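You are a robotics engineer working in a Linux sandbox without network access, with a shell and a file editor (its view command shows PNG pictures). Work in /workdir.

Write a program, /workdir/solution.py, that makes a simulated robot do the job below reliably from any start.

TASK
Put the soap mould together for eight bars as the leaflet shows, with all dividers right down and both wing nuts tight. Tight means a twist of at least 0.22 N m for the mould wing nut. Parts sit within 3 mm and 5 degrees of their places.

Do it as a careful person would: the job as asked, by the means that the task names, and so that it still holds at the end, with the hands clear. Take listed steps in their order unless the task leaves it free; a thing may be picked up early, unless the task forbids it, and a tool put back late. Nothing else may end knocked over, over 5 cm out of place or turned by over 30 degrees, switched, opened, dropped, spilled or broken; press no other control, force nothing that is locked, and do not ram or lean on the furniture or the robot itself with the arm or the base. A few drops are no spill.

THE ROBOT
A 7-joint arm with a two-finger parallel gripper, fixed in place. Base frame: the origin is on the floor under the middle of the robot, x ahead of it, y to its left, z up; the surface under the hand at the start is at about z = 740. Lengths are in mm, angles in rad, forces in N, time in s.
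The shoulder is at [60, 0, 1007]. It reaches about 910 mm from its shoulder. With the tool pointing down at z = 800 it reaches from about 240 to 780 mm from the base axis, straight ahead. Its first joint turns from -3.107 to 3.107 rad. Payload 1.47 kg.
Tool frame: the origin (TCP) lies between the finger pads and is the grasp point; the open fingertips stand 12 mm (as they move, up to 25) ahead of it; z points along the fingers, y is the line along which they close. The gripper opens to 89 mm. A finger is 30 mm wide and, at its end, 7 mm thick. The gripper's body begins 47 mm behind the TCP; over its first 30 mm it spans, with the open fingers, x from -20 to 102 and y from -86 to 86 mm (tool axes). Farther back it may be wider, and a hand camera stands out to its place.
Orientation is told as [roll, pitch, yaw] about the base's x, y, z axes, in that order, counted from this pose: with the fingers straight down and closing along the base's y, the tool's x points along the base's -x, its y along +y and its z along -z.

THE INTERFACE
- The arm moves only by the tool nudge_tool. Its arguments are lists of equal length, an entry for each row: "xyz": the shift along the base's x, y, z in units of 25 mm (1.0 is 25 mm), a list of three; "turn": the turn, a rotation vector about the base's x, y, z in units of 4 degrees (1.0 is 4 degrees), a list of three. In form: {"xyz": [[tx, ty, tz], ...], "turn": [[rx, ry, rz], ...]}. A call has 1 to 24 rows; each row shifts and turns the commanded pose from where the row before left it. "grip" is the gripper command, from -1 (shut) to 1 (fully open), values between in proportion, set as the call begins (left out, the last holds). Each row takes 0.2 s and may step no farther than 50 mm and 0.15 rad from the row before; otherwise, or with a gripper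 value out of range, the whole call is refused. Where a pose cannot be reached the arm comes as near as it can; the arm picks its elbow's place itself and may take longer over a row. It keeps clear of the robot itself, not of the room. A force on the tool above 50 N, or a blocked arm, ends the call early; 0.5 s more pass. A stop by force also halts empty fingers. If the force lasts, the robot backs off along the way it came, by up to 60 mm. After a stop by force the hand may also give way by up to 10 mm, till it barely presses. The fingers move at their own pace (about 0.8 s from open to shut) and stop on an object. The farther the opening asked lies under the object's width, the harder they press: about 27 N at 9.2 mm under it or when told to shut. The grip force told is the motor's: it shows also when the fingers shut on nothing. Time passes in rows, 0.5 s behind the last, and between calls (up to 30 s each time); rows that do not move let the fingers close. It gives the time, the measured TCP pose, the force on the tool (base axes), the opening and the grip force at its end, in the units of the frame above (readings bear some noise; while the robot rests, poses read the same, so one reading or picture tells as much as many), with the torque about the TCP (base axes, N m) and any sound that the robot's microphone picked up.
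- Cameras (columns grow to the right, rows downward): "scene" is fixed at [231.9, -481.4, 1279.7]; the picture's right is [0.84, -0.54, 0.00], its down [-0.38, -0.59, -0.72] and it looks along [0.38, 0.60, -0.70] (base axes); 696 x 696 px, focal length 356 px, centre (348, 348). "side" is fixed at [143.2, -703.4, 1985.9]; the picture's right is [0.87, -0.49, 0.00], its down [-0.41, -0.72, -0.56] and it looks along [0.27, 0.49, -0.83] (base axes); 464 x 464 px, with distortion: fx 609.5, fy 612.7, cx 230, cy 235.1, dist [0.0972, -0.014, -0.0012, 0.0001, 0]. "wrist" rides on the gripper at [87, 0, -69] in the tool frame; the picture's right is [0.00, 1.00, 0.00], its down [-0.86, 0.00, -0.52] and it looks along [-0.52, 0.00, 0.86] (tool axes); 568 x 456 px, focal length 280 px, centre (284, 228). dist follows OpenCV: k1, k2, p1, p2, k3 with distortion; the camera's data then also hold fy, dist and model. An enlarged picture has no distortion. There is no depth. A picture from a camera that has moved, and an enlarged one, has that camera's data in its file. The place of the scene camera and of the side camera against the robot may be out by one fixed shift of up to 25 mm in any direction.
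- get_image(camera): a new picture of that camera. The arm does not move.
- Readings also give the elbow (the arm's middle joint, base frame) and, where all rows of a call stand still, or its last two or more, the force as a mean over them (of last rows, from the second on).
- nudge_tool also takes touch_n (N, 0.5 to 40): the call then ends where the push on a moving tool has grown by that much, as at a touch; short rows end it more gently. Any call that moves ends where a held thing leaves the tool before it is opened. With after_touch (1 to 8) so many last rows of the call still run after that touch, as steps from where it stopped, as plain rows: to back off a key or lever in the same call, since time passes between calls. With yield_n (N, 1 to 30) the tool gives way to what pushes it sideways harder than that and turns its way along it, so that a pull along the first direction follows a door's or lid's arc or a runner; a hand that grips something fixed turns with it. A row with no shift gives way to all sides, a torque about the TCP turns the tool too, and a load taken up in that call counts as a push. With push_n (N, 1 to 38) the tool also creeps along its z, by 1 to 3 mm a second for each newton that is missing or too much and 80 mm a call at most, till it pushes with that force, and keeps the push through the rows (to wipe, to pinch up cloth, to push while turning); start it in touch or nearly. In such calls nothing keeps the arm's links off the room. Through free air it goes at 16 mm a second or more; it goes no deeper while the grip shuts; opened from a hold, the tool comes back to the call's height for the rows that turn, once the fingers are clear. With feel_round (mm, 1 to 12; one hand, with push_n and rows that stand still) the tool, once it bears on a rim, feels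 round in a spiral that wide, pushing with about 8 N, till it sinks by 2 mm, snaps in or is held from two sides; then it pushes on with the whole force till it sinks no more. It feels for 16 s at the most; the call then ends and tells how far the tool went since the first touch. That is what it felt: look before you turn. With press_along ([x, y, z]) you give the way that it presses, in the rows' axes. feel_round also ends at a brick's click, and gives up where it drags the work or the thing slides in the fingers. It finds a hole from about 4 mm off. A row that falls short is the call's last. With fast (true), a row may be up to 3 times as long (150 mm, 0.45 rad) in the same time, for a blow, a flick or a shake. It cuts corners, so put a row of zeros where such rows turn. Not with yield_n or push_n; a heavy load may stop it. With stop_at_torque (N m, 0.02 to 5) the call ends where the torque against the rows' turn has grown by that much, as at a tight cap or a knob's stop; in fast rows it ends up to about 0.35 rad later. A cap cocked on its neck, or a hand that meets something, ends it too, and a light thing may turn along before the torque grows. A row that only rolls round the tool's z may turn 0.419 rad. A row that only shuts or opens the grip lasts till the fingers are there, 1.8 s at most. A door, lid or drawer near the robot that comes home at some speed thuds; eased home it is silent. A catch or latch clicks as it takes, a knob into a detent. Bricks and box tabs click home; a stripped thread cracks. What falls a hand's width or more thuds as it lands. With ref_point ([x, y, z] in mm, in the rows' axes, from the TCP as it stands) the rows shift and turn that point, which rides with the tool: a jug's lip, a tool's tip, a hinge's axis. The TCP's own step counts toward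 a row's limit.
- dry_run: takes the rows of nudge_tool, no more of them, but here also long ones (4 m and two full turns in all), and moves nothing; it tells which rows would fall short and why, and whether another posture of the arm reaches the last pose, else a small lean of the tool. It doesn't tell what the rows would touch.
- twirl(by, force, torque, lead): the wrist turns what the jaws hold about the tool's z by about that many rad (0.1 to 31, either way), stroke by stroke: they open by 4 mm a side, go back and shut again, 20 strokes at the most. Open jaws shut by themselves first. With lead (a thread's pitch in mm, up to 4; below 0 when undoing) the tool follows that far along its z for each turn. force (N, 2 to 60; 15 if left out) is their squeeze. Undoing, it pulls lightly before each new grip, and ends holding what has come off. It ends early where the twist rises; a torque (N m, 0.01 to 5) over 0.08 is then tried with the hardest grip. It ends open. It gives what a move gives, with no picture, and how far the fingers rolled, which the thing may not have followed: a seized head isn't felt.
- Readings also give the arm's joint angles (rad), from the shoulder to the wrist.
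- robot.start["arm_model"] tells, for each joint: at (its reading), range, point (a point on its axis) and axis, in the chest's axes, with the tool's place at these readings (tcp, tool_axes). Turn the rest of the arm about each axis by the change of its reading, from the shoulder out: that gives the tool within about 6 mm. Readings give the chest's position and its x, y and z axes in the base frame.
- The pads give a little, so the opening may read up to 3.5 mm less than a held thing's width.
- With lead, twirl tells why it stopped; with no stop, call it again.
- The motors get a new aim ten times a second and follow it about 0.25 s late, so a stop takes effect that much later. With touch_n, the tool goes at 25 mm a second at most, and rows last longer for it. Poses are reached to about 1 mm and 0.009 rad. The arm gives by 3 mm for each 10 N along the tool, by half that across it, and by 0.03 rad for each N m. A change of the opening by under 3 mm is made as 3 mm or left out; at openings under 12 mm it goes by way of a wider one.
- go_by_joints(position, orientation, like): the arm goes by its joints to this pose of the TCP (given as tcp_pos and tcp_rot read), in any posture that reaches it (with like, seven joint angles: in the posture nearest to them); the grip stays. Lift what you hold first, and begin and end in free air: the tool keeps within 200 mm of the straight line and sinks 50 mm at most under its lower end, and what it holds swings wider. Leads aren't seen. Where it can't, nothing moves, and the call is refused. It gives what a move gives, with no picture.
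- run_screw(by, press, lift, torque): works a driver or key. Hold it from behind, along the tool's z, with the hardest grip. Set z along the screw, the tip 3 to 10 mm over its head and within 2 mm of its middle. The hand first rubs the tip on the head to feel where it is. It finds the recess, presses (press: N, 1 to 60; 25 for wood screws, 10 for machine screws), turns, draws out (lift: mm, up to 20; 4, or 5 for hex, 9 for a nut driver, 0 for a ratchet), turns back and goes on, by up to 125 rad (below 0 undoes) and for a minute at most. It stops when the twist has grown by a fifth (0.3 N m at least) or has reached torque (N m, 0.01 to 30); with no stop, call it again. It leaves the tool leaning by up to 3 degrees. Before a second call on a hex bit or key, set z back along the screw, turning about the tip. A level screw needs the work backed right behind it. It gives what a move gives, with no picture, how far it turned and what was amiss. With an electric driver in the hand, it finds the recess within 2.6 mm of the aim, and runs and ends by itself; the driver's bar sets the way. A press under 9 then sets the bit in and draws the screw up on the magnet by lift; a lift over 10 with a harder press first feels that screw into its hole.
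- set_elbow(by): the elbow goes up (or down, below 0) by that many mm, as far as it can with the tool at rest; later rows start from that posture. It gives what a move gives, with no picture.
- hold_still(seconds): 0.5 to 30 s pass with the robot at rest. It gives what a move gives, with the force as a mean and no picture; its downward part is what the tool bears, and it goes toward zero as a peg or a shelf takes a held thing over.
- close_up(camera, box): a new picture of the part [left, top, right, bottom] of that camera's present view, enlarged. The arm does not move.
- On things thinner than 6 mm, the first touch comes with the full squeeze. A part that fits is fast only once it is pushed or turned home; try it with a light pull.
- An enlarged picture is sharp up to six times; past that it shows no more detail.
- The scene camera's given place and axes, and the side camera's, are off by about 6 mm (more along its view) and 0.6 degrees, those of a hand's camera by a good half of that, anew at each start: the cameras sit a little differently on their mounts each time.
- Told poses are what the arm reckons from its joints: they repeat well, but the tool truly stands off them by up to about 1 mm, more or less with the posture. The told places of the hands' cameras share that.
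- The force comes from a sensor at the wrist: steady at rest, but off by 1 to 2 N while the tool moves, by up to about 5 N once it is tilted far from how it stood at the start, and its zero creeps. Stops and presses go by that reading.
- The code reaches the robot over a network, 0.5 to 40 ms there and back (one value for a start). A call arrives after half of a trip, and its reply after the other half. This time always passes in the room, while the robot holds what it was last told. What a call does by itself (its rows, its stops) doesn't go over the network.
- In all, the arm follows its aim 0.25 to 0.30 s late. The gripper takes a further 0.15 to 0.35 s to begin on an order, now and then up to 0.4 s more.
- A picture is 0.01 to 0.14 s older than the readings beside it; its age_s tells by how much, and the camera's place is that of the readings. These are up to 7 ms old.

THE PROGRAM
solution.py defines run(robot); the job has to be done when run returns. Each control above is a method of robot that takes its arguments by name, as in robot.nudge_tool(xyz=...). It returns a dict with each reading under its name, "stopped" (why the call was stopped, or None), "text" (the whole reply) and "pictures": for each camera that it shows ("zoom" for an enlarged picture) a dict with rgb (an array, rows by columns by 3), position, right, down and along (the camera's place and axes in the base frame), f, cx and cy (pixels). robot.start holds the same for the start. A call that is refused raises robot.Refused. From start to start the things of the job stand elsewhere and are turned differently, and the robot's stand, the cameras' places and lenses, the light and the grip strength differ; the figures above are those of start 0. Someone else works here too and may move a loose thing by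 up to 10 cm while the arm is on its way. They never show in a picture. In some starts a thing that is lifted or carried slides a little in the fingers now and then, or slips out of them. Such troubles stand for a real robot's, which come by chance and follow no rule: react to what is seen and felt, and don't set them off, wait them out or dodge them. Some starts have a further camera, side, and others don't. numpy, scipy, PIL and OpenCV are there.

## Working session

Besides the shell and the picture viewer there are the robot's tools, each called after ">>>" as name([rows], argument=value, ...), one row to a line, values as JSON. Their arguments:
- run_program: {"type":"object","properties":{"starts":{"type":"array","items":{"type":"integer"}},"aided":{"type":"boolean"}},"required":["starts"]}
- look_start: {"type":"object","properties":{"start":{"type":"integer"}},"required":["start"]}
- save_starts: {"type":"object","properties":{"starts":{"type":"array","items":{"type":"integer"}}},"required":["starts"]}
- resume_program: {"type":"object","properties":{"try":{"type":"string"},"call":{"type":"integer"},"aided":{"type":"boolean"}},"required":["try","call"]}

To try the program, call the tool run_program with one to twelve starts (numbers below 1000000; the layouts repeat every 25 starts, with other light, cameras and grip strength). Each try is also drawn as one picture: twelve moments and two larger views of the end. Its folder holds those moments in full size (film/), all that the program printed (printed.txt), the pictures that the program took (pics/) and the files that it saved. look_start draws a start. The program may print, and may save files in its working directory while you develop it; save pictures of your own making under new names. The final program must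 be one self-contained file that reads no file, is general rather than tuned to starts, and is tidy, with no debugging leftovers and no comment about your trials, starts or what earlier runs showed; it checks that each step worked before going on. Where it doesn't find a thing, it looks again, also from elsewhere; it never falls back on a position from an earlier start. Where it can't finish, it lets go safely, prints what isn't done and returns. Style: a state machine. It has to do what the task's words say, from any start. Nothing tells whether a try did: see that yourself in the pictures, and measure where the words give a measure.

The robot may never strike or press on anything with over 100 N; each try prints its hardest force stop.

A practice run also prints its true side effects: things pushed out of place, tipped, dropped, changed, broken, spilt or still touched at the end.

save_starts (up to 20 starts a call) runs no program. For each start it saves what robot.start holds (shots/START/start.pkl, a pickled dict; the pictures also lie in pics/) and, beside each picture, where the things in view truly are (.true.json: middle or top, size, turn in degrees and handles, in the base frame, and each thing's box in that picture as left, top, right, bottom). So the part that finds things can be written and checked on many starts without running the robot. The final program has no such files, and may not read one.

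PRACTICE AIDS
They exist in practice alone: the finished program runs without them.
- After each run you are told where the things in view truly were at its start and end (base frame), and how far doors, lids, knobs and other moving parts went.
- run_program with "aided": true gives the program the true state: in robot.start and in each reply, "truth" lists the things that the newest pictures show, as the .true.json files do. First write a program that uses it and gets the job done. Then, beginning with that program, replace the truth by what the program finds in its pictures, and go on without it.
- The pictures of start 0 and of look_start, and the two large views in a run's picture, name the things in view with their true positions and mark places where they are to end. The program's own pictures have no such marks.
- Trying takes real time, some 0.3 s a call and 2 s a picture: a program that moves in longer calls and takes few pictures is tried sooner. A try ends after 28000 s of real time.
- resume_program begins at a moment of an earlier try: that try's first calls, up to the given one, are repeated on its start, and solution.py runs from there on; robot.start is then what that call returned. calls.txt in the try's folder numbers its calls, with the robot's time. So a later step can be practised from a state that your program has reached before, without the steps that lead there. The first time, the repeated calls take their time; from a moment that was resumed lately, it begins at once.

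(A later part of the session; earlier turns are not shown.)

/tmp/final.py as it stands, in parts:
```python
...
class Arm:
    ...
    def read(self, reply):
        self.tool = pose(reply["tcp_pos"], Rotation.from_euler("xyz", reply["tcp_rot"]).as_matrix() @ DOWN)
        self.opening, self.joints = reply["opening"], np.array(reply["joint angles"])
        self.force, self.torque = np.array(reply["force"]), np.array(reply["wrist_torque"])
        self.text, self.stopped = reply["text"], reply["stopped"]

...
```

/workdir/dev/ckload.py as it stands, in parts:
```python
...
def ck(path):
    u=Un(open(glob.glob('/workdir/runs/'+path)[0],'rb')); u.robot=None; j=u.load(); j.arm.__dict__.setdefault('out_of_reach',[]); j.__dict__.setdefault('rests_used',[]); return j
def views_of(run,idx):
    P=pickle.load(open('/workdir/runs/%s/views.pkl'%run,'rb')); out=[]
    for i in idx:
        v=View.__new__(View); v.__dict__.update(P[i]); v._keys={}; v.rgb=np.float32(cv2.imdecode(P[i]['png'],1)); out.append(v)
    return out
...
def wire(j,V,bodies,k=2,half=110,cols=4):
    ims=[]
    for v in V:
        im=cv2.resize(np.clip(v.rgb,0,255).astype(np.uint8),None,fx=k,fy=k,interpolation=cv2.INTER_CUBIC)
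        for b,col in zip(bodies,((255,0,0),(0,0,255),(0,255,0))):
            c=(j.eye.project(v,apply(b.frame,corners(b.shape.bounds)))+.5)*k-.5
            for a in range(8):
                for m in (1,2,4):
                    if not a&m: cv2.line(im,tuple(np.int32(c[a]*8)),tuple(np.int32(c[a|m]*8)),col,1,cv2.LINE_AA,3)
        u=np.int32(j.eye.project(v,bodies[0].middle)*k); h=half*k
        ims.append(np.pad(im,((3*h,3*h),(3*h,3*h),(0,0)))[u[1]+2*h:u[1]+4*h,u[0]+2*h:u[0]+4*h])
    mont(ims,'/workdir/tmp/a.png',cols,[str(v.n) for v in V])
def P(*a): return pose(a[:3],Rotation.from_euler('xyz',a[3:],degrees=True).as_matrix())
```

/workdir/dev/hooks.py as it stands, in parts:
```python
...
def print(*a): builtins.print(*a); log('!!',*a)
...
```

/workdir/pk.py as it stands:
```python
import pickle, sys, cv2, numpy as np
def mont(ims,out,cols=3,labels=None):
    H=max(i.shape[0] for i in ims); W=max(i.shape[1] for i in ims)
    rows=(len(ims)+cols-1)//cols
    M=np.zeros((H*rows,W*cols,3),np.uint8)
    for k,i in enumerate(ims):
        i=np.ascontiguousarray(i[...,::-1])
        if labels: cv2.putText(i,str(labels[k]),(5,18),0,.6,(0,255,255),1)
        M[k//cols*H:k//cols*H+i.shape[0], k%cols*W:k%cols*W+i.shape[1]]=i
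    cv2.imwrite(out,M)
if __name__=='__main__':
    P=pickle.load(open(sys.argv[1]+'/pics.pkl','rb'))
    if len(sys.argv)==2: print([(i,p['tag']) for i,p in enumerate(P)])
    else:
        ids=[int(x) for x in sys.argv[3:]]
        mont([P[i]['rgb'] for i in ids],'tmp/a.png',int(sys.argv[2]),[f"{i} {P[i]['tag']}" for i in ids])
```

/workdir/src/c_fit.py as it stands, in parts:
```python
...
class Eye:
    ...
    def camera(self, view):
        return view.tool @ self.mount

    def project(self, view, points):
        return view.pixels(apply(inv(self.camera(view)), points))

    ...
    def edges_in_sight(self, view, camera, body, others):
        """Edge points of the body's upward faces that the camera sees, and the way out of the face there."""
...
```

```bash
cd /workdir && diff -r src src_bak9 && echo same && sed -n 1,414p src/h_job.py
```

```text
same
# ---------------------------------------------------------------- the job

PATIENCE, SETBACK_EFFORT = 400, 5
LONGEST_HAUL = 36.0
RELEASE_HEIGHT = 16.0
CARRY_MARGIN = 22.0
ACROSS_TRIES = (0, 0.7, -0.7, 0, 1.3, -1.3, 0.4, -0.4, 1.9, -1.9)
HOLE_TRIES = [(0, 0)] + [(radius * math.cos(angle), radius * math.sin(angle))
                         for radius, count in ((1.1, 6), (2.1, 9)) for angle in np.arange(count) * 2 * math.pi / count]
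JAM_TRIES = ((0, 0), (0, 0), (0.8, 0), (-0.8, 0), (0, 0.7), (0, -0.7), (1.6, 0), (-1.6, 0))
OUTLINE_BIAS = 0.4  # a held nut's outline puts it this much too far from the camera's side
STROKE_END = 110 * DEG  # the hand's heading swings this far to either side as it turns a nut
TIGHT = 0.34


class Job(Bench):
    """A state machine: each state is a method that gives the next state, or None at the end."""

    def __init__(self, robot):
        super().__init__(robot)
        self.plan = self.offset = self.scene = None
        self.nut = self.seat = self.nut_grasp = self.axis = None
        self.hauls, self.mould_checked = 0, False
        self.misses, self.rests_used = [], []
        self.effort = 0

    def run(self):
        """Steps through the states; gives up where much effort has brought no further part into the mould."""
        state, most_placed = self.survey, 0
        while state:
            try:
                state = state()
            except Exception as trouble:  # whatever has gone wrong, the hand has to be freed
                self.count_setback(trouble)
                state = self.break_out if state == self.recover else self.recover
            self.effort += 1
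            if len(self.placed) > most_placed:
                self.effort, self.slides, self.rests_used, most_placed = 0, 0, [], len(self.placed)
            if state and self.effort > PATIENCE:
                state = self.give_up()

    def count_setback(self, reason):
        print("Setback:", reason)
        self.effort += SETBACK_EFFORT

    # -- getting to know the table

    def survey(self):
        arm = self.arm
        arm.grip(FULL_OPENING)
        arm.unwind(SURVEY_SPOTS[0][0] * DEG)
        views = self.scan_table()
        frame = self.find_base(views)
        if frame is None:
            raise Trouble("the base of the mould is not to be seen")
        self.base, middle = Body(BASE, frame), frame[:3, 3]
        turned = [self.view_from(pose(np.r_[middle[:2], 935], tool_axes(arm.bearing(middle) + turn)))
                  for turn in (math.pi / 2, -math.pi / 2)]
        if not self.calibrate(views + turned):
            self.base = None
            raise Trouble("the pictures of the base do not agree")
        self.find_parts(views)
        return self.choose

    def choose(self):
        """Picks the next step of the leaflet and the part for it."""
        empty = [seat for seat in self.seats if not seat.part]
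        if not empty:
            return self.finish
        shape, intruder = empty[0].shape, next((part for part in self.loose if self.lies_on_mould(part)), None)
        if intruder and intruder.shape is not shape:
            return self.shift_part(intruder)
        in_the_way = [seat for seat in self.seats[self.seats.index(empty[0]):] if seat.part and seat.shape is not shape]
        if in_the_way:
            return self.undo(in_the_way[-1])
        seats = [seat for seat in empty if seat.shape is shape]
        if shape in (SIDE, NUT) and len(seats) == 2 and self.hauls < 4 and self.haulage():
            return self.haul
        parts = [intruder] if intruder else [part for part in self.loose if part.shape is shape]
        if not parts:
            return self.search
        if shape is NUT:
            self.nut, self.seat = parts[0], seats[0]
            return self.study_nut
        self.plan = plan_seating(self.arm, self.base, parts, seats, self.things, self.misses)
        return self.approach if self.plan else self.shift_part(parts[0])

    def lies_on_mould(self, part):
        """Whether a loose board is in the way of the parts that are still to go in."""
        room = box(-STUD_X - 14, STUD_X + 14, -GROOVE_Y - 12, GROOVE_Y + 12, 2, 200)[None]
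        return part.shape is not NUT and separation(part.frame, part.shape.solids, self.base.pose, room) < 0

    def shift_part(self, part):
        """Sets about moving a part to a better place: in the fingers or, where they keep missing it, by sliding it."""
        seats = [seat for seat in self.seats if seat.shape is part.shape and not seat.part]
        self.plan = len(self.misses) < 2 and plan_shifting(self.arm, self.base, part, seats, self.things,
                                                           self.misses, self.rests_used)
        return self.approach if self.plan else self.make_room(part)

    def studs(self):
        """The tips of the studs, the one nearer to the shoulder first."""
        tips = apply(self.base.pose, [(x, 0, STUD_HEIGHT) for x in (-STUD_X, STUD_X)])
        return sorted(tips, key=lambda tip: norm(tip - self.arm.shoulder))

    def haulage(self):
        """The stud to draw and its shift that bring the far stud well within reach; None if needless or blocked."""
        near, far = self.studs()
        spare = self.arm.spare_reach(pose(far + 35 * EZ, tool_axes(0)))
        lengthwise, inwards = unit(near - far), unit((self.arm.shoulder - far) * (1, 1, 0))
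        stud, way = (near, lengthwise) if lengthwise @ inwards > 0.75 else (far, inwards)
        way = way * min(38 - spare, LONGEST_HAUL)
        room = clearance(self.trailed(stud, way), BASE.solids, self.others(self.base, *self.placed))
        return (stud, way) if spare < 22 and room > 3 else None

    def trailed(self, stud, way):
        """The pose of the base once it has trailed after this stud; it swivels about a point beyond its middle."""
        lever = 1.6 * (stud - self.base.pose[:3, 3]) * (1, 1, 0)
        turn = np.cross(unit(lever), unit(lever + way))
        return shift(*stud + way) @ spin(turn) @ shift(*-stud) @ self.base.pose

    def haul(self):
        """Draws the mould a little nearer by the tip of a stud, with the hand leaning as far as its reach asks."""
        arm, (stud, way) = self.arm, self.haulage()
        self.hauls += 1
        self.set_fingers(30)
        for pitch in np.arange(0, 46, 15) * DEG:
            axes = tool_axes(math.atan2(-way[1], -way[0]), pitch)
            tool = fingertips_on(stud - 7.5 * EZ - 20 * math.sin(pitch) * unit(way), axes)
            if arm.spare_reach(shift(z=25) @ tool) > 20:
                break
        self.go(shift(z=25) @ tool)
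        if arm.line(tool, step=3, touch_n=4):
            arm.grip(0)
            if arm.opening > 3:
                arm.line(shift(*way) @ tool, step=3, touch_n=25)
                self.base.pose = self.trailed(stud, (arm.tool - tool)[:3, 3] * (1, 1, 0))
        self.let_go(30)
        self.take_stock(self.scan_round(self.base.pose[:3, 3]))
        return self.choose

    def undo(self, seat):
        """Takes a part out again, because one that has to go in before it has come out of its seat."""
        if seat.shape is NUT:
            return self.give_up
        part = self.unseat(seat)
        self.plan = plan_shifting(self.arm, self.base, part, [seat], self.things)
        return self.approach if self.plan else self.give_up

    # -- boards

    def approach(self):
        """Brings the hand in front of the part and makes sure that it is still there."""
        part, grasp = self.plan.part, self.plan.grasp
        part.pose = expected = part.pose @ grasp.symmetry
        self.set_fingers(grasp.opening)
        self.go_to_take(part.pose @ grasp.closing @ shift(z=-STANDOFF))
        starts = [expected]
        if part.shape in (SIDE, END) and abs(expected[2, 2]) > 0.95:
            starts.append(expected @ turned_over(part.shape, EZ))
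        match = self.sight_loose([self.arm.look()], part, starts, (4, 2.5, 1.5, 0.8))
        if match.seen > 30 and not match.convincing:
            part.pose = expected
            return self.lose(part)
        distance, angle = gap(expected @ grasp.closing, part.pose @ grasp.closing)
        return self.take if distance < 8 and angle < 5 * DEG else self.choose

    def take(self):
        arm, part, grasp = self.arm, self.plan.part, self.plan.grasp
        target = part.pose @ grasp.closing
        self.misses.append(target)
        arm.line(target @ shift(z=-36), step=15)
        arrived = arm.line(target @ shift(z=1.5 * (grasp.depth < 4)), step=4, touch_n=5)
        if not arrived and gap(arm.tool, target)[0] > 2.5:
            raise Trouble("the fingers met something beside the " + part.shape.name)
        arm.grip(0)
        if abs(arm.opening - grasp.width) > 3.5:
            raise Trouble("the fingers have not closed on the " + part.shape.name)
        off = change_between(target, arm.tool) * (1, 0, 1, 0, 1, 0)
        part.pose, part.held, arm.holding = inv(nudged(grasp.holding, off)), True, True
        if not arm.line(shift(z=25) @ arm.aim, step=6, touch_n=15):
            raise Trouble("the %s is stuck" % part.shape.name)
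        self.misses.clear()
        if not self.plan.seat:
            return self.put_down
        askew = arm.opening > grasp.width + 1.6
        return self.reset_grip if askew else self.carry

    def home(self):
        """Where the held part is to end: between the grooves that take it, as they really stand."""
        seat = self.plan.seat
        goal, holders = seat.pose, {END: SIDE, CROSS_DIVIDER: SIDE, LONG_DIVIDER: END}.get(seat.shape)
        if holders:
            ends = [apply(inv(goal) @ holder.part.pose, (apply(inv(holder.pose), goal[:3, 3])[0], 2, 0))
                    for holder in self.seats if holder.shape is holders]
            left, right = sorted(ends, key=lambda end: end[0])
            goal = goal @ flat_pose(0, (left[1] + right[1]) / 2, 0, math.atan2(*(right - left)[1::-1]))
        return self.base.pose @ goal

    def poised(self, heights, along=0.0, across=(0.0, 0.0)):
        """The tool's pose that holds the part's two lower corners, the far one first, so high over the seat's mouth."""
        part = self.plan.part
        length, _, height = part.shape.size
        far = -math.copysign(1, inv(part.pose)[0, 3])
        turn = far * np.array([0, heights[1] - heights[0], across[0] - across[1]]) / length
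        offset = pose((far * along, np.mean(across), self.plan.seat.entry + np.mean(heights)), rot(turn))
        return self.home() @ shift(z=-height) @ offset @ shift(z=height) @ inv(part.pose)

    def carry(self):
        """Brings the part over its seat, clear of the studs, and checks both in pictures."""
        part = self.plan.part
        rise = STUD_HEIGHT + 10 - (0 if part.shape is SIDE else WALL_HEIGHT)
        self.go(self.poised((rise, rise)), CARRY_MARGIN)
        if part.shape.colour != "wood":
            along = inv(part.pose)[0, 3]
            belied = self.sight_load().belied
            part.pose = part.pose @ shift(inv(part.pose)[0, 3] - along)
            if belied and self.plan.regrips < 2 or self.has_slid():
                return self.reset_grip
        if self.mould_in_doubt():
            return self.find_mould
        return self.thread_bar if part.shape is BAR else self.touch_off

    def mould_in_doubt(self):
        """Looks at the mould; right after it has been looked at from all sides, one poor picture does not count."""
        checked, self.mould_checked = self.mould_checked, False
        return not self.mould_stands() and not checked

    def has_slid(self):
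        distance, angle = gap(inv(self.plan.part.pose), self.plan.grasp.holding)
        return distance > 8 or angle > 4 * DEG

    def reset_grip(self):
        """Stands a part that may have slid on the table to take it anew; a divider stays between the fingers."""
        arm, part, grasp = self.arm, self.plan.part, self.plan.grasp
        self.count_setback("the %s has to be gripped anew" % part.shape.name)
        self.plan.regrips += 1
        self.mistrust_hold()
        target = plan_standing(arm, part.shape, grasp, self.things)
        part.pose = inv(grasp.holding)
        self.go(shift(z=self.droop) @ target, CARRY_MARGIN)
        arm.line(shift(z=-3) @ target, step=2.5, touch_n=8)
        self.droop = 0.0
        if part.shape not in DIVIDERS:
            part.pose, part.held = target @ part.pose, False
            self.let_go(grasp.opening)
            return self.inspect
        arm.holding = False
        arm.grip(grasp.width + 8)
        arm.line(target, step=3, touch_n=6)
        arm.holding = True
        arm.grip(0)
        arm.line(shift(z=20) @ target, step=6)
        starts = [part.pose @ shift(along) for along in (0, -4, 4, -8, 8, -13, 13, -19, 19)]
        if self.eye.best_fit([arm.look()], part, starts, slack(3, 0.1, 0.3, 0.1, 0.15, 0.1), self.things,
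                             (3, 1.5, 0.8)).share > 0.8:
            along = shift(inv(part.pose)[0, 3] - grasp.holding[0, 3])
            self.plan.grasp = replace(grasp, closing=along @ grasp.closing, holding=along @ grasp.holding)
        part.pose = inv(self.plan.grasp.holding)
        return self.carry if self.plan.regrips % 3 else self.doubt_seat

    def doubt_seat(self):
        """Looks whether a divider that is thought to lie elsewhere fills the seat already."""
        shape = self.load.shape
        if self.find_in_seat(self.scan_round(self.base.pose[:3, 3], 1130), shape):
            self.loose = [part for part in self.loose if part.held or part.shape is not shape]
        return self.find_mould

    def touch_off(self):
        """Presses the board's lower edge down beside its groove, which levels it and tells its height."""
        arm, part, seat = self.arm, self.plan.part, self.plan.seat
        aside = (math.copysign(0.4 * part.shape.size[1] + 4, inv(seat.pose)[1, 3]),) * 2
        for _ in range(3):
            if not arm.line(self.poised((20, 20), 0, aside), self.poised((14, 14), 0, aside), step=4, touch_n=3):
                break
            arm.line(self.poised((5, 5), 0, aside), step=2.5, touch_n=3)
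            arm.line(self.poised((-4, -4), 0, aside), step=1, touch_n=6)
            excess = arm.press() - self.poised((0, 0))[2, 3]
            level = pose(arm.tool[:3, 3], self.home()[:3, :3])
            tilt = rot_vector((inv(level) @ arm.tool @ part.pose)[:3, :3]) * EY
            part.pose = inv(arm.tool) @ shift(z=-excess) @ level @ spin(-tilt) @ inv(level) @ arm.tool @ part.pose
            if self.has_slid():
                break
            arm.line(self.poised((3.5, 3.5), 0, aside), step=3)
            if abs(excess) < 2.5:
                arm.line(self.poised((3.5, 3.5)), step=3)
                self.sight_mould()
                return self.enter
        arm.line(shift(z=30) @ arm.aim, step=6)
        return self.reset_grip

    def dip(self, start, stop, onward, lean):
        """Swings a corner down from one pose to the next and moves it onward; tells whether it is in its groove.

        A corner that misses lands on the groove's edge, or it pushes a loose side outwards by more than `lean`.
        """
        arm = self.arm
        arm.line(start, step=2, turn=0.01)
        way = [blend(start, stop, share) for share in np.linspace(0.1, 1, 10)]
        if arm.follow(way, touch_n=2.5, stop_at_torque=0.14):
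            arm.line(onward, step=0.6, touch_n=3)
            if self.plan.part.shape not in (END, CROSS_DIVIDER) or self.sides_stand(lean):
                return True
            arm.line(stop, step=1)
        arm.line(start, step=1)
        return False

    def enter(self):
        """Sets the far corner into its groove, moves it to the groove's end and then lowers the near corner."""
        arm, shape = self.arm, self.plan.part.shape
        back, forth = {SIDE: (-3, 5), LONG_DIVIDER: (-1.4, 2.4)}.get(shape, (-1.8, 2))
        for far in ACROSS_TRIES:
            start, stop, ahead = (self.poised((height, 2.5), along, (far, far))
                                  for height, along in ((2.5, back), (-3, back), (-3, forth)))
            if self.dip(start, stop, ahead, 4):
                break
        else:
            raise Trouble("the %s does not find its groove" % shape.name)
        along = forth - gap(arm.aim, ahead)[0]
        home = along - 0.6 if shape is SIDE and along < forth - 0.1 else 0
        for near in ACROSS_TRIES:
            across = far, 0.6 * far + near
            if self.dip(self.poised((-3, 2.5), along, across), self.poised((-3, -3), along, across),
                        self.poised((-3, -3), home, across), 2.5):
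                self.offset = home, 0.7 * np.array(across)
                return self.sink
        raise Trouble("the %s does not find its second groove" % shape.name)

    def thread_bar(self):
        """Finds the stud with the bar's hole."""
        arm = self.arm
        if not arm.line(self.poised((4, 4)), step=4, touch_n=3):
            raise Trouble("the clamp bar touched the stud too early")
        self.sight_mould()
        for along, across in HOLE_TRIES:
            arm.line(self.poised((2, 2), along, (across, across)))
            if arm.line(self.poised((-4, -4), along, (across, across)), step=0.9, touch_n=3):
                self.offset = 0.7 * along, 0.7 * np.array([across, across])
                return self.sink
            arm.line(self.poised((2, 2), along, (across, across)))
        raise Trouble("the clamp bar does not find its stud")

    def sink(self):
        """Lowers the part, easing it past whatever it catches on, and lets go.

        A board between the loose sides is let go a little above its place: held fast, it would lever them over.
        """
        arm, part, seat = self.arm, self.plan.part, self.plan.seat
        along, across = self.offset
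        height = (0 if part.shape in (SIDE, BAR) else RELEASE_HEIGHT) - seat.entry
        for ahead, aside in JAM_TRIES:
            goal = self.poised((height, height), along + ahead, across + aside)
            arm.line(shift(z=arm.aim[2, 3] - goal[2, 3]) @ goal, step=0.8, touch_n=6)
            if not arm.line(shift(z=-3) @ goal, step=2, touch_n=5):
                arm.press()
            excess = arm.tool[2, 3] - goal[2, 3]
            if excess < 4:
                break
            arm.line(shift(z=3.5) @ arm.aim)
        self.settle_in(part, seat, self.home())
        self.let_go(self.plan.grasp.opening)
        return self.choose if part.shape in (SIDE, BAR) and abs(excess) < 1.5 else self.press_home

    def settle_in(self, part, seat, frame):
        part.pose, part.held, part.carrier, seat.part = inv(self.base.pose) @ frame, False, self.base, part
        self.loose.remove(part)

    def let_go(self, opening):
        arm = self.arm
        arm.holding, self.droop = False, 0.0
        arm.line(pose(np.r_[arm.aim[:2, 3], arm.tool[2, 3]], arm.aim[:3, :3]))
        arm.grip(opening)
        way = [arm.eased(arm.polar(arm.aim @ shift(z=-back)), spare) for back, spare in ((20, 2), (STANDOFF, 8))]
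        arm.line(*way, step=10)

    def press_home(self):
        """Presses on the part's top with the fingertips and feels whether it is right down."""
        arm, part, seat = self.arm, self.plan.part, self.plan.seat
        level, heights = apply(self.base.pose, seat.pose[:3, 3])[2], []
        arm.line(shift(z=seat.entry / 2) @ arm.aim)
        arm.grip(0)
        upright = pose(axes=tool_axes(arm.bearing(arm.aim[:3, 3]) + arm.heading(arm.aim)))
        leans = [blend(upright, arm.aim, share)[:3, :3] for share in np.linspace(0, 1.2, 7)]
        for share in (-0.3, 0.3):
            spot = np.r_[apply(part.frame, (share * part.shape.size[0], 0, 0))[:2], level]
            tools = [fingertips_on(spot, axes) for axes in leans]
            for tool in [tool for tool in tools if strain(arm, tool, seat.entry + 6) < math.inf][:1]:
                arm.line(shift(z=seat.entry + 6) @ tool, step=8, touch_n=4)
                for step in (3, 1.5):
                    arm.line(shift(z=-5) @ tool, step=step, touch_n=6)
                heights.append(arm.tool[2, 3] - tool[2, 3])
                arm.line(shift(z=seat.entry + 6) @ tool, step=10)
        if heights and max(np.abs(heights)) < 2.2:
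            return self.choose if self.mould_stands() else self.find_mould
        self.count_setback("%s is not right down" % seat.name)
        self.unseat(seat)
        part.pose = shift(z=np.mean(heights or [0])) @ part.pose
        return self.inspect

    def unseat(self, seat):
        part, seat.part = seat.part, None
        part.pose, part.carrier = part.frame, None
        self.loose.append(part)
        return part

    def put_down(self):
        """Sets the part down where it can be taken in a better way; in a slot it is then leant against the pegs."""
        arm, part, rest = self.arm, self.plan.part, self.plan.rest
        self.sight_load()
        self.go(shift(z=28) @ rest[0] @ inv(part.pose))
        self.sight_load()
        for aside in (0, 3, -3, 6, -6):
            way = [shift(*aside * rest[0][:3, 1] * (1, 1, 0)) @ frame @ inv(part.pose) for frame in rest]
            arm.line(shift(z=26) @ way[0], step=3)
            if arm.line(shift(z=5) @ way[0], step=2, touch_n=2.5):
```

View /workdir/runs/054_start213/film.png

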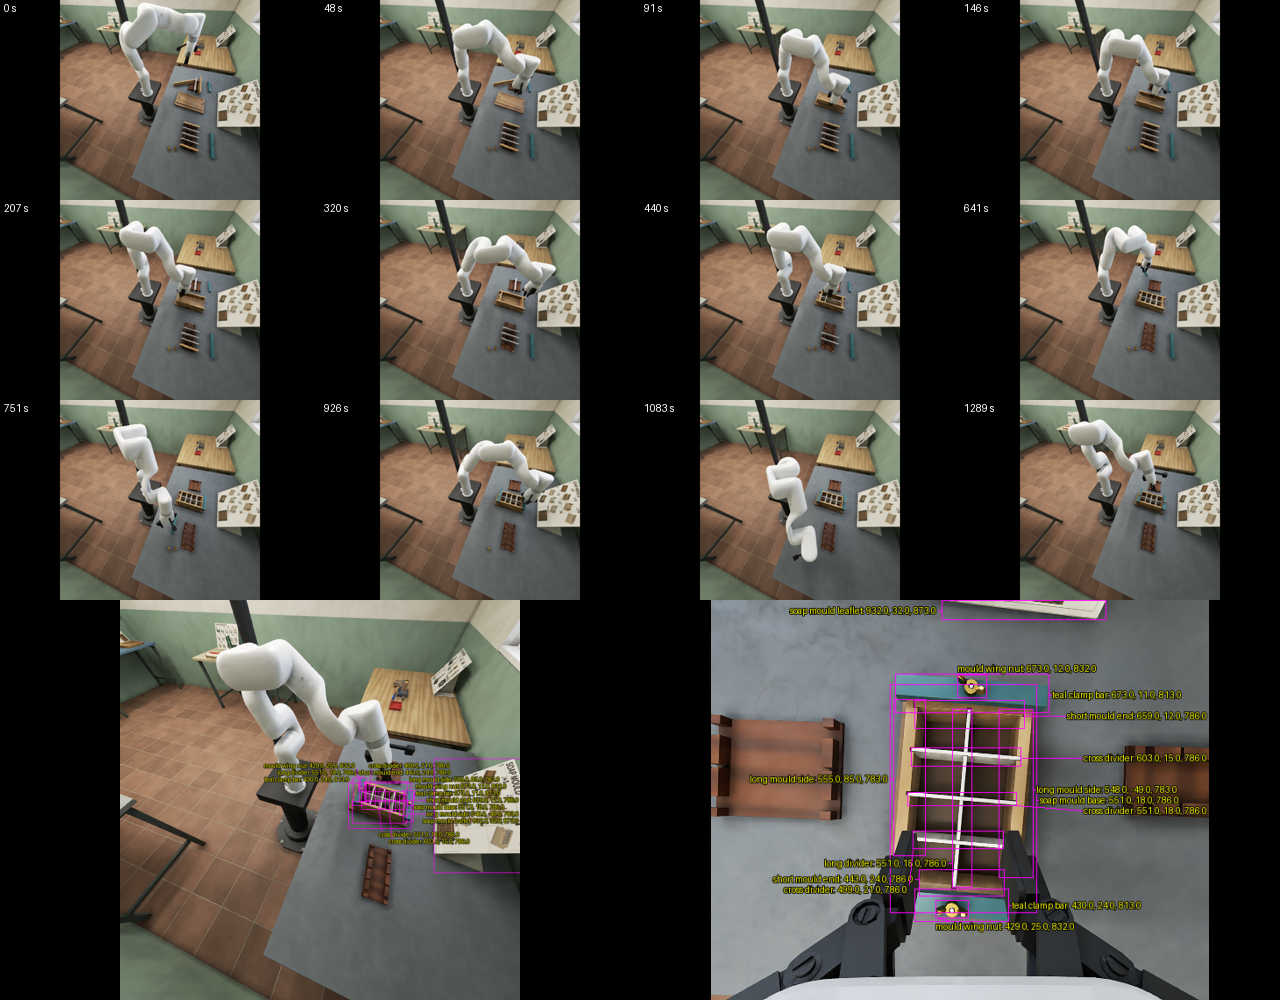

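```bash
cd /workdir && for r in 054_start209 054_start213 054_start205; do echo == $r; grep -n -B7 -A1 "Setback" runs/$r/log.txt | cut -c1-190 | head -42; done
```

```text
== 054_start209
558- #427 n2  p 799.6 -241.2 809.4 F -0.1 -0.1 0.1 M 0.01 0.00 0.01 o37.6  e -0.4 -0.1 0.0
559- #428 n10 touch=5 p 815.1 -238.3 776.1 F -0.1 -0.1 0.1 M 0.02 0.02 0.01 o37.6  e -0.0 0.1 -0.7
560- #429 n1 grip=-1.0 p 815.1 -238.2 777.6 F -0.2 0.3 2.0 M 0.05 0.00 0.06 o24.4  e -0.0 0.2 0.8
561- #430 n5 touch=15 p 814.8 -238.0 800.8 F 0.2 -0.1 -2.0 M 0.03 0.02 0.01 o24.4  e -0.3 0.4 -1.0
562-== carry #430
563- #431 n11  p 597.7 -130.9 915.0 F -0.4 -0.2 -1.4 M 0.02 -0.02 0.00 o24.4  e -0.3 0.2 -1.0
564-  fit v[82] CB* 35/102 e12 d[-0.18  0.    0.81 -0.   -0.23  0.02]
565:!! Setback: the clamp bar has slid in the fingers
566-== recover #432
567- #433 h secon=0.5 p 598.0 -131.2 914.9 F -0.2 -0.3 -1.5 M 0.03 -0.01 0.01 o24.4 
568- #434 n15 touch=8 p 598.1 -130.8 975.2 F -0.5 0.3 -1.8 M -0.04 -0.07 -0.03 o24.4  e 0.1 0.3 -0.8
569-== reset_grip #434
570:!! Setback: the clamp bar has to be gripped anew
571- #435 n8  p 664.5 -8.7 1000.3 F -0.5 -0.2 -1.7 M 0.03 -0.05 -0.01 o24.4  e -0.4 0.1 -0.8
== 054_start213
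515-  best v[74] CB 142/144 e20 [754.64 318.26 760.33 | -0.19 0.14 -87.50] d[-0.41  0.04 -0.21 -0.01  0.28  0.15]
516-== take #393
517- #394 n2  p 738.3 317.8 808.7 F 0.9 0.2 0.9 M -0.01 0.14 0.01 o38.0  e 0.3 0.4 0.7
518- #395 n10 touch=5 p 747.5 318.4 772.7 F 0.7 -0.1 0.8 M 0.02 0.12 0.03 o38.0  e -0.3 0.5 -0.6
519- #396 n1 grip=-1.0 p 748.0 318.3 773.3 F 0.5 -0.2 1.0 M 0.00 0.10 0.02 o26.5  e 0.2 0.4 -0.0
520- #397 n5 touch=15 p 747.5 318.3 798.3 F 0.9 -0.3 -1.3 M 0.04 0.14 0.05 o26.5  e -0.3 0.4 -0.0
521-== reset_grip #397
522:!! Setback: the clamp bar has to be gripped anew
523- #398 n17  p 414.5 407.6 997.6 F 1.2 0.0 -0.3 M 0.02 0.16 0.01 o26.5  e 0.5 0.1 -0.1
--
590- #447 n2  p 747.1 -328.7 809.6 F 0.8 0.0 1.1 M 0.03 0.15 0.02 o37.6  e 0.3 -0.5 0.2
591- #448 n9 touch=5 p 756.8 -332.8 775.4 F 1.0 0.3 0.8 M -0.01 0.16 0.01 o37.6  e 0.1 0.1 0.3
592- #449 n1 grip=-1.0 p 757.2 -333.0 776.5 F 1.2 0.7 3.3 M 0.01 0.21 -0.02 o25.6  e 0.5 -0.1 1.4
593- #450 n5 touch=15 p 756.6 -333.1 799.3 F 0.8 0.0 -0.8 M 0.02 0.13 0.01 o25.6  e -0.1 -0.2 -0.8
594-== carry #450
595- #451 n10  p 507.4 -213.8 914.1 F 1.1 0.0 -0.4 M 0.04 0.19 0.01 o25.6  e -0.6 0.4 -0.7
596-  fit v[84] CB* 33/118 e12 d[-1.45  0.01 -0.2   0.    0.34 -0.01]
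597:!! Setback: the clamp bar has slid in the fingers
598-== recover #452
599- #453 h secon=0.5 p 508.5 -214.1 914.4 F 1.0 0.2 -0.4 M 0.02 0.17 0.00 o25.6 
600- #454 n15 touch=8 p 507.9 -214.5 974.6 F 0.4 0.4 -0.7 M -0.03 0.07 0.01 o25.6  e -0.1 -0.3 -0.2
601-== reset_grip #454
602:!! Setback: the clamp bar has to be gripped anew
603- #455 n4  p 445.1 -266.8 999.9 F 1.2 -0.3 -0.2 M 0.08 0.17 -0.01 o25.6  e 0.4 -0.7 0.0
== 054_start205
594- #467 n1  p 721.5 -3.0 863.5 F -1.0 0.1 -0.3 M -0.14 -0.17 -0.01 o24.9  e 0.5 0.2 -0.3
595- #468 n1  p 721.6 -2.1 863.9 F -0.9 0.2 -0.7 M -0.14 -0.15 0.00 o24.9  e 0.7 -0.3 0.1
596- #469 n7 touch=3 p 721.7 -1.9 862.4 F -0.3 0.0 0.9 M -0.09 -0.14 0.01 o24.9 TOUCH6: e 0.8 -0.1 0.0
597- #470 n1  p 721.5 -2.1 863.7 F -0.4 -0.2 -0.7 M -0.08 -0.06 0.01 o24.9  e 0.6 -0.3 -0.1
598- #471 n1  p 721.7 -0.9 863.3 F -0.7 0.4 -0.9 M -0.17 -0.11 0.00 o24.9  e 0.0 -0.3 -0.5
599- #472 n7 touch=3 p 722.6 -0.4 862.3 F -0.2 0.0 0.8 M -0.09 -0.12 0.00 o24.9 TOUCH6: e 0.9 0.2 0.0
600- #473 n1  p 722.1 -0.6 864.1 F -0.9 -0.2 -0.4 M -0.12 -0.15 0.00 o24.9  e 0.4 -0.0 0.3
601:!! Setback: the clamp bar does not find its stud
602-== recover #473
603- #474 h secon=0.5 p 722.1 -0.6 863.8 F -1.0 -0.1 -0.7 M -0.10 -0.15 0.00 o24.9 
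604- #475 n15 touch=8 p 721.5 -0.4 923.9 F -1.0 0.1 -1.0 M -0.13 -0.14 0.00 o24.9  e -0.2 0.2 0.1
605-== reset_grip #475
606:!! Setback: the clamp bar has to be gripped anew
607- #476 n16  p 379.9 76.6 1049.6 F -0.5 0.3 -0.1 M -0.16 -0.08 0.00 o24.9  e -0.3 0.1 -0.5
--
623-  best v[81, 82] CB 142/284 e0 [380.81 79.91 761.79 | 1.88 0.67 -89.19] d[0.03 0.61 1.79 1.88 0.69 0.8 ]
624-  best v[81, 82] CB 142/284 e0 [380.81 79.91 761.79 | 1.88 0.67 -89.19] d[0. 0. 0. 0. 0. 0.]
625-  best v[81, 82] CB 109/283 e0 [380.52 79.98 759.24 | -9.87 0.66 -89.18] d[ -0.04  -0.37  -2.54 -11.75  -0.02   0.  ]
626-  best v[81, 82] CB 143/284 e0 [380.81 79.78 762.11 | 9.52 0.62 -89.20] d[ 0.16 -0.21  2.89 19.39 -0.03 -0.01]
627-  best v[81, 82] CB 108/285 e0 [380.44 79.95 757.93 | -19.72 0.40 -89.11] d[ -0.12  -1.05  -4.07 -29.25  -0.23   0.06]
628-  best v[81, 82] CB 117/285 e0 [380.83 80.06 762.39 | 17.18 0.61 -89.08] d[-0.14 -1.14  4.33 36.9   0.21  0.04]
629-  best v[81, 82] CB 103/274 e0 [377.82 80.55 735.19 | 179.04 -0.13 -88.96] d[ -0.25 -10.9  -25.11 161.87   0.32   1.03]
630:!! Setback: a clamp bar is not where it was
631-== search #492
```

```bash
cd /workdir && sed -n 462,780p src/h_job.py
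```

```text
    def take_stock(self, views):
        """Checks the known things against the views; follows a mould that has moved and forgets parts that are gone."""
        base = self.base
        matches = self.sight_mould(views)
        whole = self.mould_match(matches)
        if whole.seen > 150 and whole.share < 0.55 and not matches[base].convincing:
            frame = self.find_base(views)
            if frame is not None:
                base.pose = min((frame, frame @ HALF_TURN), key=lambda option: gap(option, base.pose)[1])
                matches = self.sight_mould(views)
        for seat in self.seats:
            if seat.part in self.unsecured and matches[seat.part].belied and matches[seat.part].seen > 100:
                seat.part = None
        for part in self.loose[:]:
            if not part.held and part.shape is not NUT:
                before = part.pose
                match = self.sight_loose(views, part, [before], (3, 1.5, 1))
                if match.belied:
                    self.loose.remove(part)
                elif not match.convincing or gap(before, part.pose)[0] < 3:
                    part.pose = before

    def lacking(self):
        """The shapes of the parts that are neither in the mould nor known to lie anywhere."""
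        shapes = [seat.shape for seat in self.seats if not seat.part]
        for part in self.loose:
            shapes.remove(part.shape)
        return shapes

    def gather(self, views, area):
        """Takes stock and looks for every part that is lacking; one that turns up in its seat counts as placed."""
        self.take_stock(views)
        for shape in self.lacking():
            part = self.find_stray(views, shape, area)
            if part:
                self.loose.append(part)
                for seat, turn in itertools.product(self.seats, symmetries(shape)):
                    distance, angle = gap(shift(z=-1) @ self.base.pose @ seat.pose, part.frame @ turn)
                    if seat.shape is shape is not NUT and not seat.part and distance < 3 and angle < 4 * DEG:
                        self.settle_in(part, seat, part.frame @ turn)

    def search(self):
        """Looks round the place of a setback and, if a part is still lacking, all over the table."""
        self.set_fingers(FULL_OPENING)
        place, self.scene = self.scene, None
        if place is not None:
            self.gather(self.scan_round(place), (place[:2] - 230, place[:2] + 230))
        for mirrored in (False, True):
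            if self.lacking():
                self.gather(self.scan_table(mirrored), WORK_AREA)
        if self.lacking():
            self.count_setback("not to be found: " + ", ".join(shape.name for shape in self.lacking()))
            self.scene, self.effort = self.base.pose[:3, 3], self.effort + PATIENCE // 4
        return self.choose

    def find_mould(self):
        """Looks at the mould from all sides; a part in the hand is set down if it is no longer the next to go in."""
        self.count_setback("the mould does not look as it did")
        load, place = self.load, self.base.pose[:3, 3]
        self.gather(self.scan_round(place, 1130), (place[:2] - 300, place[:2] + 300))
        if not load:
            return self.choose
        goal = self.seat if load.shape is NUT else self.plan.seat
        if not goal.part and next(seat for seat in self.seats if not seat.part).shape is load.shape:
            self.mould_checked = True
            return self.carry_nut if load.shape is NUT else self.carry
        return self.put_nut_down if load.shape is NUT else self.find_rest

    def find_rest(self):
        """Finds a way to leave the board that is in the hand."""
        if self.droop:
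            return self.lay_down
        seats = [seat for seat in self.seats if seat.shape is self.load.shape and not seat.part]
        self.plan = plan_shifting(self.arm, self.base, self.load, seats, self.things, held=self.plan.grasp)
        return self.put_down if self.plan else self.lay_down

    def lay_down(self):
        """Lowers the load onto the most open spot of the table, however it is held, and lets it go there."""
        arm, load = self.arm, self.load
        spot = free_spots(arm, self.things, 1)[0]
        tool = pose(spot, tool_axes(arm.bearing(spot)))
        self.go(shift(z=30 + self.droop) @ resting(tool @ load.pose, load.shape, TABLE_Z) @ inv(load.pose))
        arm.lower(60 + self.droop, 8 if self.droop else 3, step=2)
        self.scene = spot
        self.loose.remove(load)
        self.let_go(arm.opening + 20)
        return self.search

    def recover(self):
        """Frees the hand after a setback and picks the job up again."""
        arm, load = self.arm, self.load
        held, arm.holding = arm.holding, False
        arm.rest()
        if load and held and arm.opening > 1.2:
            arm.holding = True
            if arm.line(arm.eased(arm.polar(shift(z=60) @ arm.aim)), step=4, touch_n=8):
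                if load.shape is NUT:
                    return self.put_nut_down
                return self.reset_grip if self.plan.seat else self.find_rest
            if load.shape is NUT and min(norm(apply(arm.tool, load.pose[:3, 3]) - tip) for tip in self.studs()) < 15:
                self.leave_on_thread()
        self.scene = arm.tool[:3, 3]
        if self.load:
            self.loose.remove(load)
        self.let_go(WING_SPAN + 10 if self.axis is not None else arm.opening + 8)
        arm.ease_joints()
        if self.axis is not None:
            return self.rejoin_nut
        return self.search if self.base else self.survey

    def break_out(self):
        """Changes the arm's posture where the hand cannot be led out of the one that it is in."""
        arm = self.arm
        if not arm.unwind(arm.bearing(arm.tool[:3, 3])):
            arm.swing_over()
        return self.recover

    def give_up(self):
        """Sets down what the hand holds, takes the hand clear and tells what is not done."""
        print("Not done:", ", ".join(seat.name for seat in self.seats if not seat.part))
        try:
            if self.load:
                self.lay_down()
            self.let_go(WING_SPAN + 20)
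        except Exception as trouble:
            print("The hand may not be clear:", trouble)

    def finish(self):
        """Takes the hand clear and has a last look."""
        self.go(self.overhead(self.base.pose[:3, 3], 1100))
        print("The mould is together." if self.mould_stands() else "The mould does not look as the leaflet shows it.")

    # -- the wing nuts

    def study_nut(self):
        """Looks closely at how the nut rests, from above and from where the hand will take it."""
        arm, nut = self.arm, self.nut
        expected, level = nut.middle, Relief(self.others(nut)).under(nut.middle)
        self.set_fingers(50)
        self.go(self.overhead(expected, level + 200))
        views = [self.close_view(nut, 90)]
        share = self.outline(views).search(nut, level)
        if share > 0.3 and norm((nut.middle - expected)[:2]) > 20:
            return self.study_nut
        if share < 0.6:
            return self.lose(nut)
        grasp = len(self.misses) < 3 and plan_nut_grasp(arm, nut, self.things, self.misses)
        if grasp:
            self.go_to_take(shift(z=40) @ grasp.tool)
            views.append(self.close_view(nut))
            outline = self.outline(views)
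            if outline.fit(nut, slack(3, 3, 3, 10, 10, 10), level) < 0.88 and outline.search(nut, level) < 0.7:
                return self.lose(nut)
            grasp = plan_nut_grasp(arm, nut, self.things, self.misses, grasp.tool)
        self.nut_grasp = grasp
        return self.take_nut if grasp else self.make_room(nut)

    def take_nut(self):
        """Takes the nut with the fingertips right down on what it lies on."""
        arm, nut, grasp = self.arm, self.nut, self.nut_grasp
        self.misses.append(grasp.tool)
        arm.grip(grasp.opening)
        self.go(shift(z=24) @ grasp.tool, 3)
        if arm.lower(21, 5, step=3):
            raise Trouble("the fingers met something beside the wing nut")
        arm.settle(shift(z=2) @ grasp.tool, 0.4)
        if arm.lower(4.5, 3, step=0.5):
            nut.pose = shift(z=arm.tool[2, 3] - grasp.tool[2, 3]) @ nut.pose
            arm.line(shift(z=1.2) @ arm.aim)
        arm.grip(0)
        if abs(arm.opening - grasp.width + 0.5) > 2.5:
            raise Trouble("the fingers have not closed on the wing nut")
        nut.pose, nut.held, arm.holding = inv(arm.tool) @ nut.pose, True, True
        if not arm.line(shift(z=30) @ arm.aim, step=6, touch_n=15):
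            raise Trouble("the wing nut is stuck")
        self.misses.clear()
        if grasp.for_screwing:
            nut.pose = shift(z=apply(nut.pose, NUT_PIECES[0])[:, 2].max()) @ spin(EX * math.pi)
            return self.carry_nut
        self.sight_nut(slack(2, 2, 2, 8, 8, 8))
        return self.put_nut_down

    def put_nut_down(self):
        arm, nut = self.arm, self.nut
        target = plan_nut_rest(arm, nut, self.things)
        if target is None:
            return self.lay_down
        self.go(shift(z=14) @ target)
        self.sight_nut(slack(2, 2, 2, 8, 8, 8))
        if not arm.lower(apply(arm.aim @ nut.pose, np.concatenate(NUT_PIECES))[:, 2].min() - TABLE_Z - 4, 4, step=3):
            arm.lower(7, 3, step=0.6)
        nut.pose, nut.held, arm.holding = arm.tool @ nut.pose, False, False
        arm.grip(arm.opening + 14)
        arm.line(shift(z=50) @ arm.aim, step=10)
        return self.choose

    def sight_nut(self, freedom):
        """Fits the held nut to a picture; a poor fit leaves its pose as it was."""
        nut, before = self.nut, self.nut.pose
        if self.outline([self.close_view(nut)]).fit(nut, freedom) < 0.8:
            nut.pose = before

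    def stud_hold(self, heading, height, offset=(0, 0)):
        """The tool's pose that holds the nut upright, this high over the tip of the stud."""
        top = apply(self.base.pose @ self.seat.pose, (*offset, self.seat.entry + height))
        axes = tool_axes(self.arm.bearing(top) + heading)
        return pose(top - axes @ self.nut.pose[:3, 3], axes)

    def carry_nut(self):
        """Sets the nut on the tip of its stud. A picture tells where it is between the pads, and touch how deep."""
        arm, nut, heading = self.arm, self.nut, STROKE_END
        self.go(self.stud_hold(heading, 8))
        if self.mould_in_doubt():
            return self.find_mould
        self.sight_nut(slack(2, 0.1, 0.02, 0.3, 5, 3))
        nut.pose = shift(OUTLINE_BIAS) @ nut.pose
        if nut.pose[2, 2] > -math.cos(7 * DEG) or nut.pose[2, 3] > fingertip_reach(2 * HUB_RADIUS) + 6:
            raise Trouble("the wing nut is badly held")
        height = 8
        for offset in HOLE_TRIES:
            arm.line(self.stud_hold(heading, height, offset))
            arm.lower(height + 7, 3, step=0.8)
            excess = arm.tool[2, 3] - self.stud_hold(heading, 0)[2, 3]
            if excess < -2.6:
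                return self.start_nut
            height = max(excess, 0) + 2
            arm.line(self.stud_hold(heading, height, offset))
            if excess > 1.5:
                nut.pose = shift(-excess, 0, excess) @ nut.pose
                return self.carry_nut
        raise Trouble("the wing nut does not find its stud")

    def twist(self, axis, angle, step=0.2, **options):
        """Turns the hand round the stud, clockwise from above for an angle above zero."""
        count = math.ceil(abs(angle) / step)
        return self.arm.follow([shift(*axis) @ spin(-EZ * angle * (k + 1) / count) @ shift(*-axis) @ self.arm.aim
                                for k in range(count)], **options)

    def start_nut(self):
        """Turns the nut under a light push until the thread holds it against a light pull."""
        arm, nut = self.arm, self.nut
        for _ in range(3):
            axis = apply(arm.tool, nut.pose[:3, 3])
            self.twist(axis, arm.heading(arm.tool) + STROKE_END, push_n=4)
            arm.rest()
            arm.aim, level = arm.tool.copy(), arm.tool[2, 3]
            arm.line(shift(z=6) @ arm.aim, step=0.6, touch_n=6)
            if arm.tool[2, 3] < level + 1.2:
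                self.leave_on_thread()
                return self.screw
            self.twist(axis, arm.heading(arm.tool) - STROKE_END)
            arm.lower(11, 3, step=0.8)
        raise Trouble("the wing nut does not take the thread")

    def leave_on_thread(self):
        arm, nut = self.arm, self.nut
        nut.pose, nut.held, arm.holding = arm.tool @ nut.pose, False, False
        self.axis = nut.pose[:3, 3].copy()

    def regrip(self):
        """Opens wide enough to pass the wings and takes the hub again, half a turn back or where no wing is."""
        arm = self.arm
        level = apply(self.base.pose @ self.seat.pose, (0, 0, 2.5 + fingertip_reach(2 * HUB_RADIUS)))[2]
        for turn in (-180, 36, 36, 36, 36):
            arm.grip(WING_SPAN + 10)
            arm.line(pose(np.r_[self.axis[:2], level], tool_axes(arm.bearing(self.axis) + arm.heading(arm.tool))))
            self.twist(self.axis, turn * DEG, 0.35)
            arm.grip(0)
            if abs(arm.opening - 2 * HUB_RADIUS) < 4:
                return
            if arm.opening < HUB_RADIUS:
                self.axis = None
                self.loose.remove(self.nut)
                break
        raise Trouble("the fingers have not closed on the wing nut")

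    def rejoin_nut(self):
        """Comes back over a nut that is on its thread."""
        self.go(pose(self.axis + (0, 0, 60), tool_axes(self.arm.bearing(self.axis) - STROKE_END)))
        self.sight_mould()
        self.axis = apply(self.base.pose, self.seat.pose[:3, 3])
        return self.screw

    def screw(self):
        """Runs the nut down by half turns until the twist grows."""
        arm = self.arm
        for _ in range(24):
            if arm.heading(arm.tool) < 20 * DEG - STROKE_END:
                self.regrip()
            before = arm.force
            if not self.twist(self.axis, arm.heading(arm.tool) + STROKE_END, stop_at_torque=0.12):
                return self.tighten
            self.axis[:2] += np.clip(0.06 * (arm.force - before)[:2], -0.4, 0.4)
        raise Trouble("the wing nut does not come down")

    def tighten(self):
        """Turns on in small steps until the twist that is read at rest is well over the one asked for."""
        arm, twists = self.arm, [0.0] * 3
        for _ in range(45):
            if arm.heading(arm.tool) < -STROKE_END - 5 * DEG:
                self.regrip()
            self.twist(self.axis, 3 * DEG)
            twists.append(arm.torque[2])
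            if np.mean(twists[-4:]) > TIGHT:
                break
        else:
            self.count_setback("the wing nut is not down yet")
            return self.screw
        self.settle_in(self.nut, self.seat, flat_pose(*apply(self.base.pose, self.seat.pose[:3, 3]), yaw_of(arm.tool)))
        self.axis = None
        self.let_go(WING_SPAN + 10)
        return self.choose


def run(robot):
    Job(robot).run()
```

```bash
cd /workdir && cat > /tmp/t3.py <<'EOF'
exec(open('/workdir/dev/ckload.py').read())
ims=[];names=[]
for run,c,vi in (('054_start209',430,82),('054_start213',450,84)):
    f=glob.glob('/workdir/runs/%s/ck_%d_*.pkl'%(run,c)); builtins.print(f)
    j=ck(f[0].split('runs/')[1]); v=views_of(run,[vi])[0]; b=j.load
    im=np.clip(v.rgb,0,255).astype(np.uint8).copy(); raw=im.copy()
    pts,_,_=j.eye.edges_in_sight(v,j.eye.camera(v),b,j.things)
    for u in j.eye.project(v,pts): cv2.circle(im,tuple(np.int32(u+.5)),1,(255,0,0),-1)
    ims+=[raw,im]; names+=[run,'']
mont(ims,'/workdir/tmp/a.png',2,names)
EOF
python3 /tmp/t3.py; grep -c "has slid" runs/04[0-9]_*/log.txt runs/05[0-3]_*/log.txt | grep -v ":0" | head -30
```

```text
['/workdir/runs/054_start209/ck_430_carry.pkl']
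['/workdir/runs/054_start213/ck_450_carry.pkl']
runs/050_start138/log.txt:1
```

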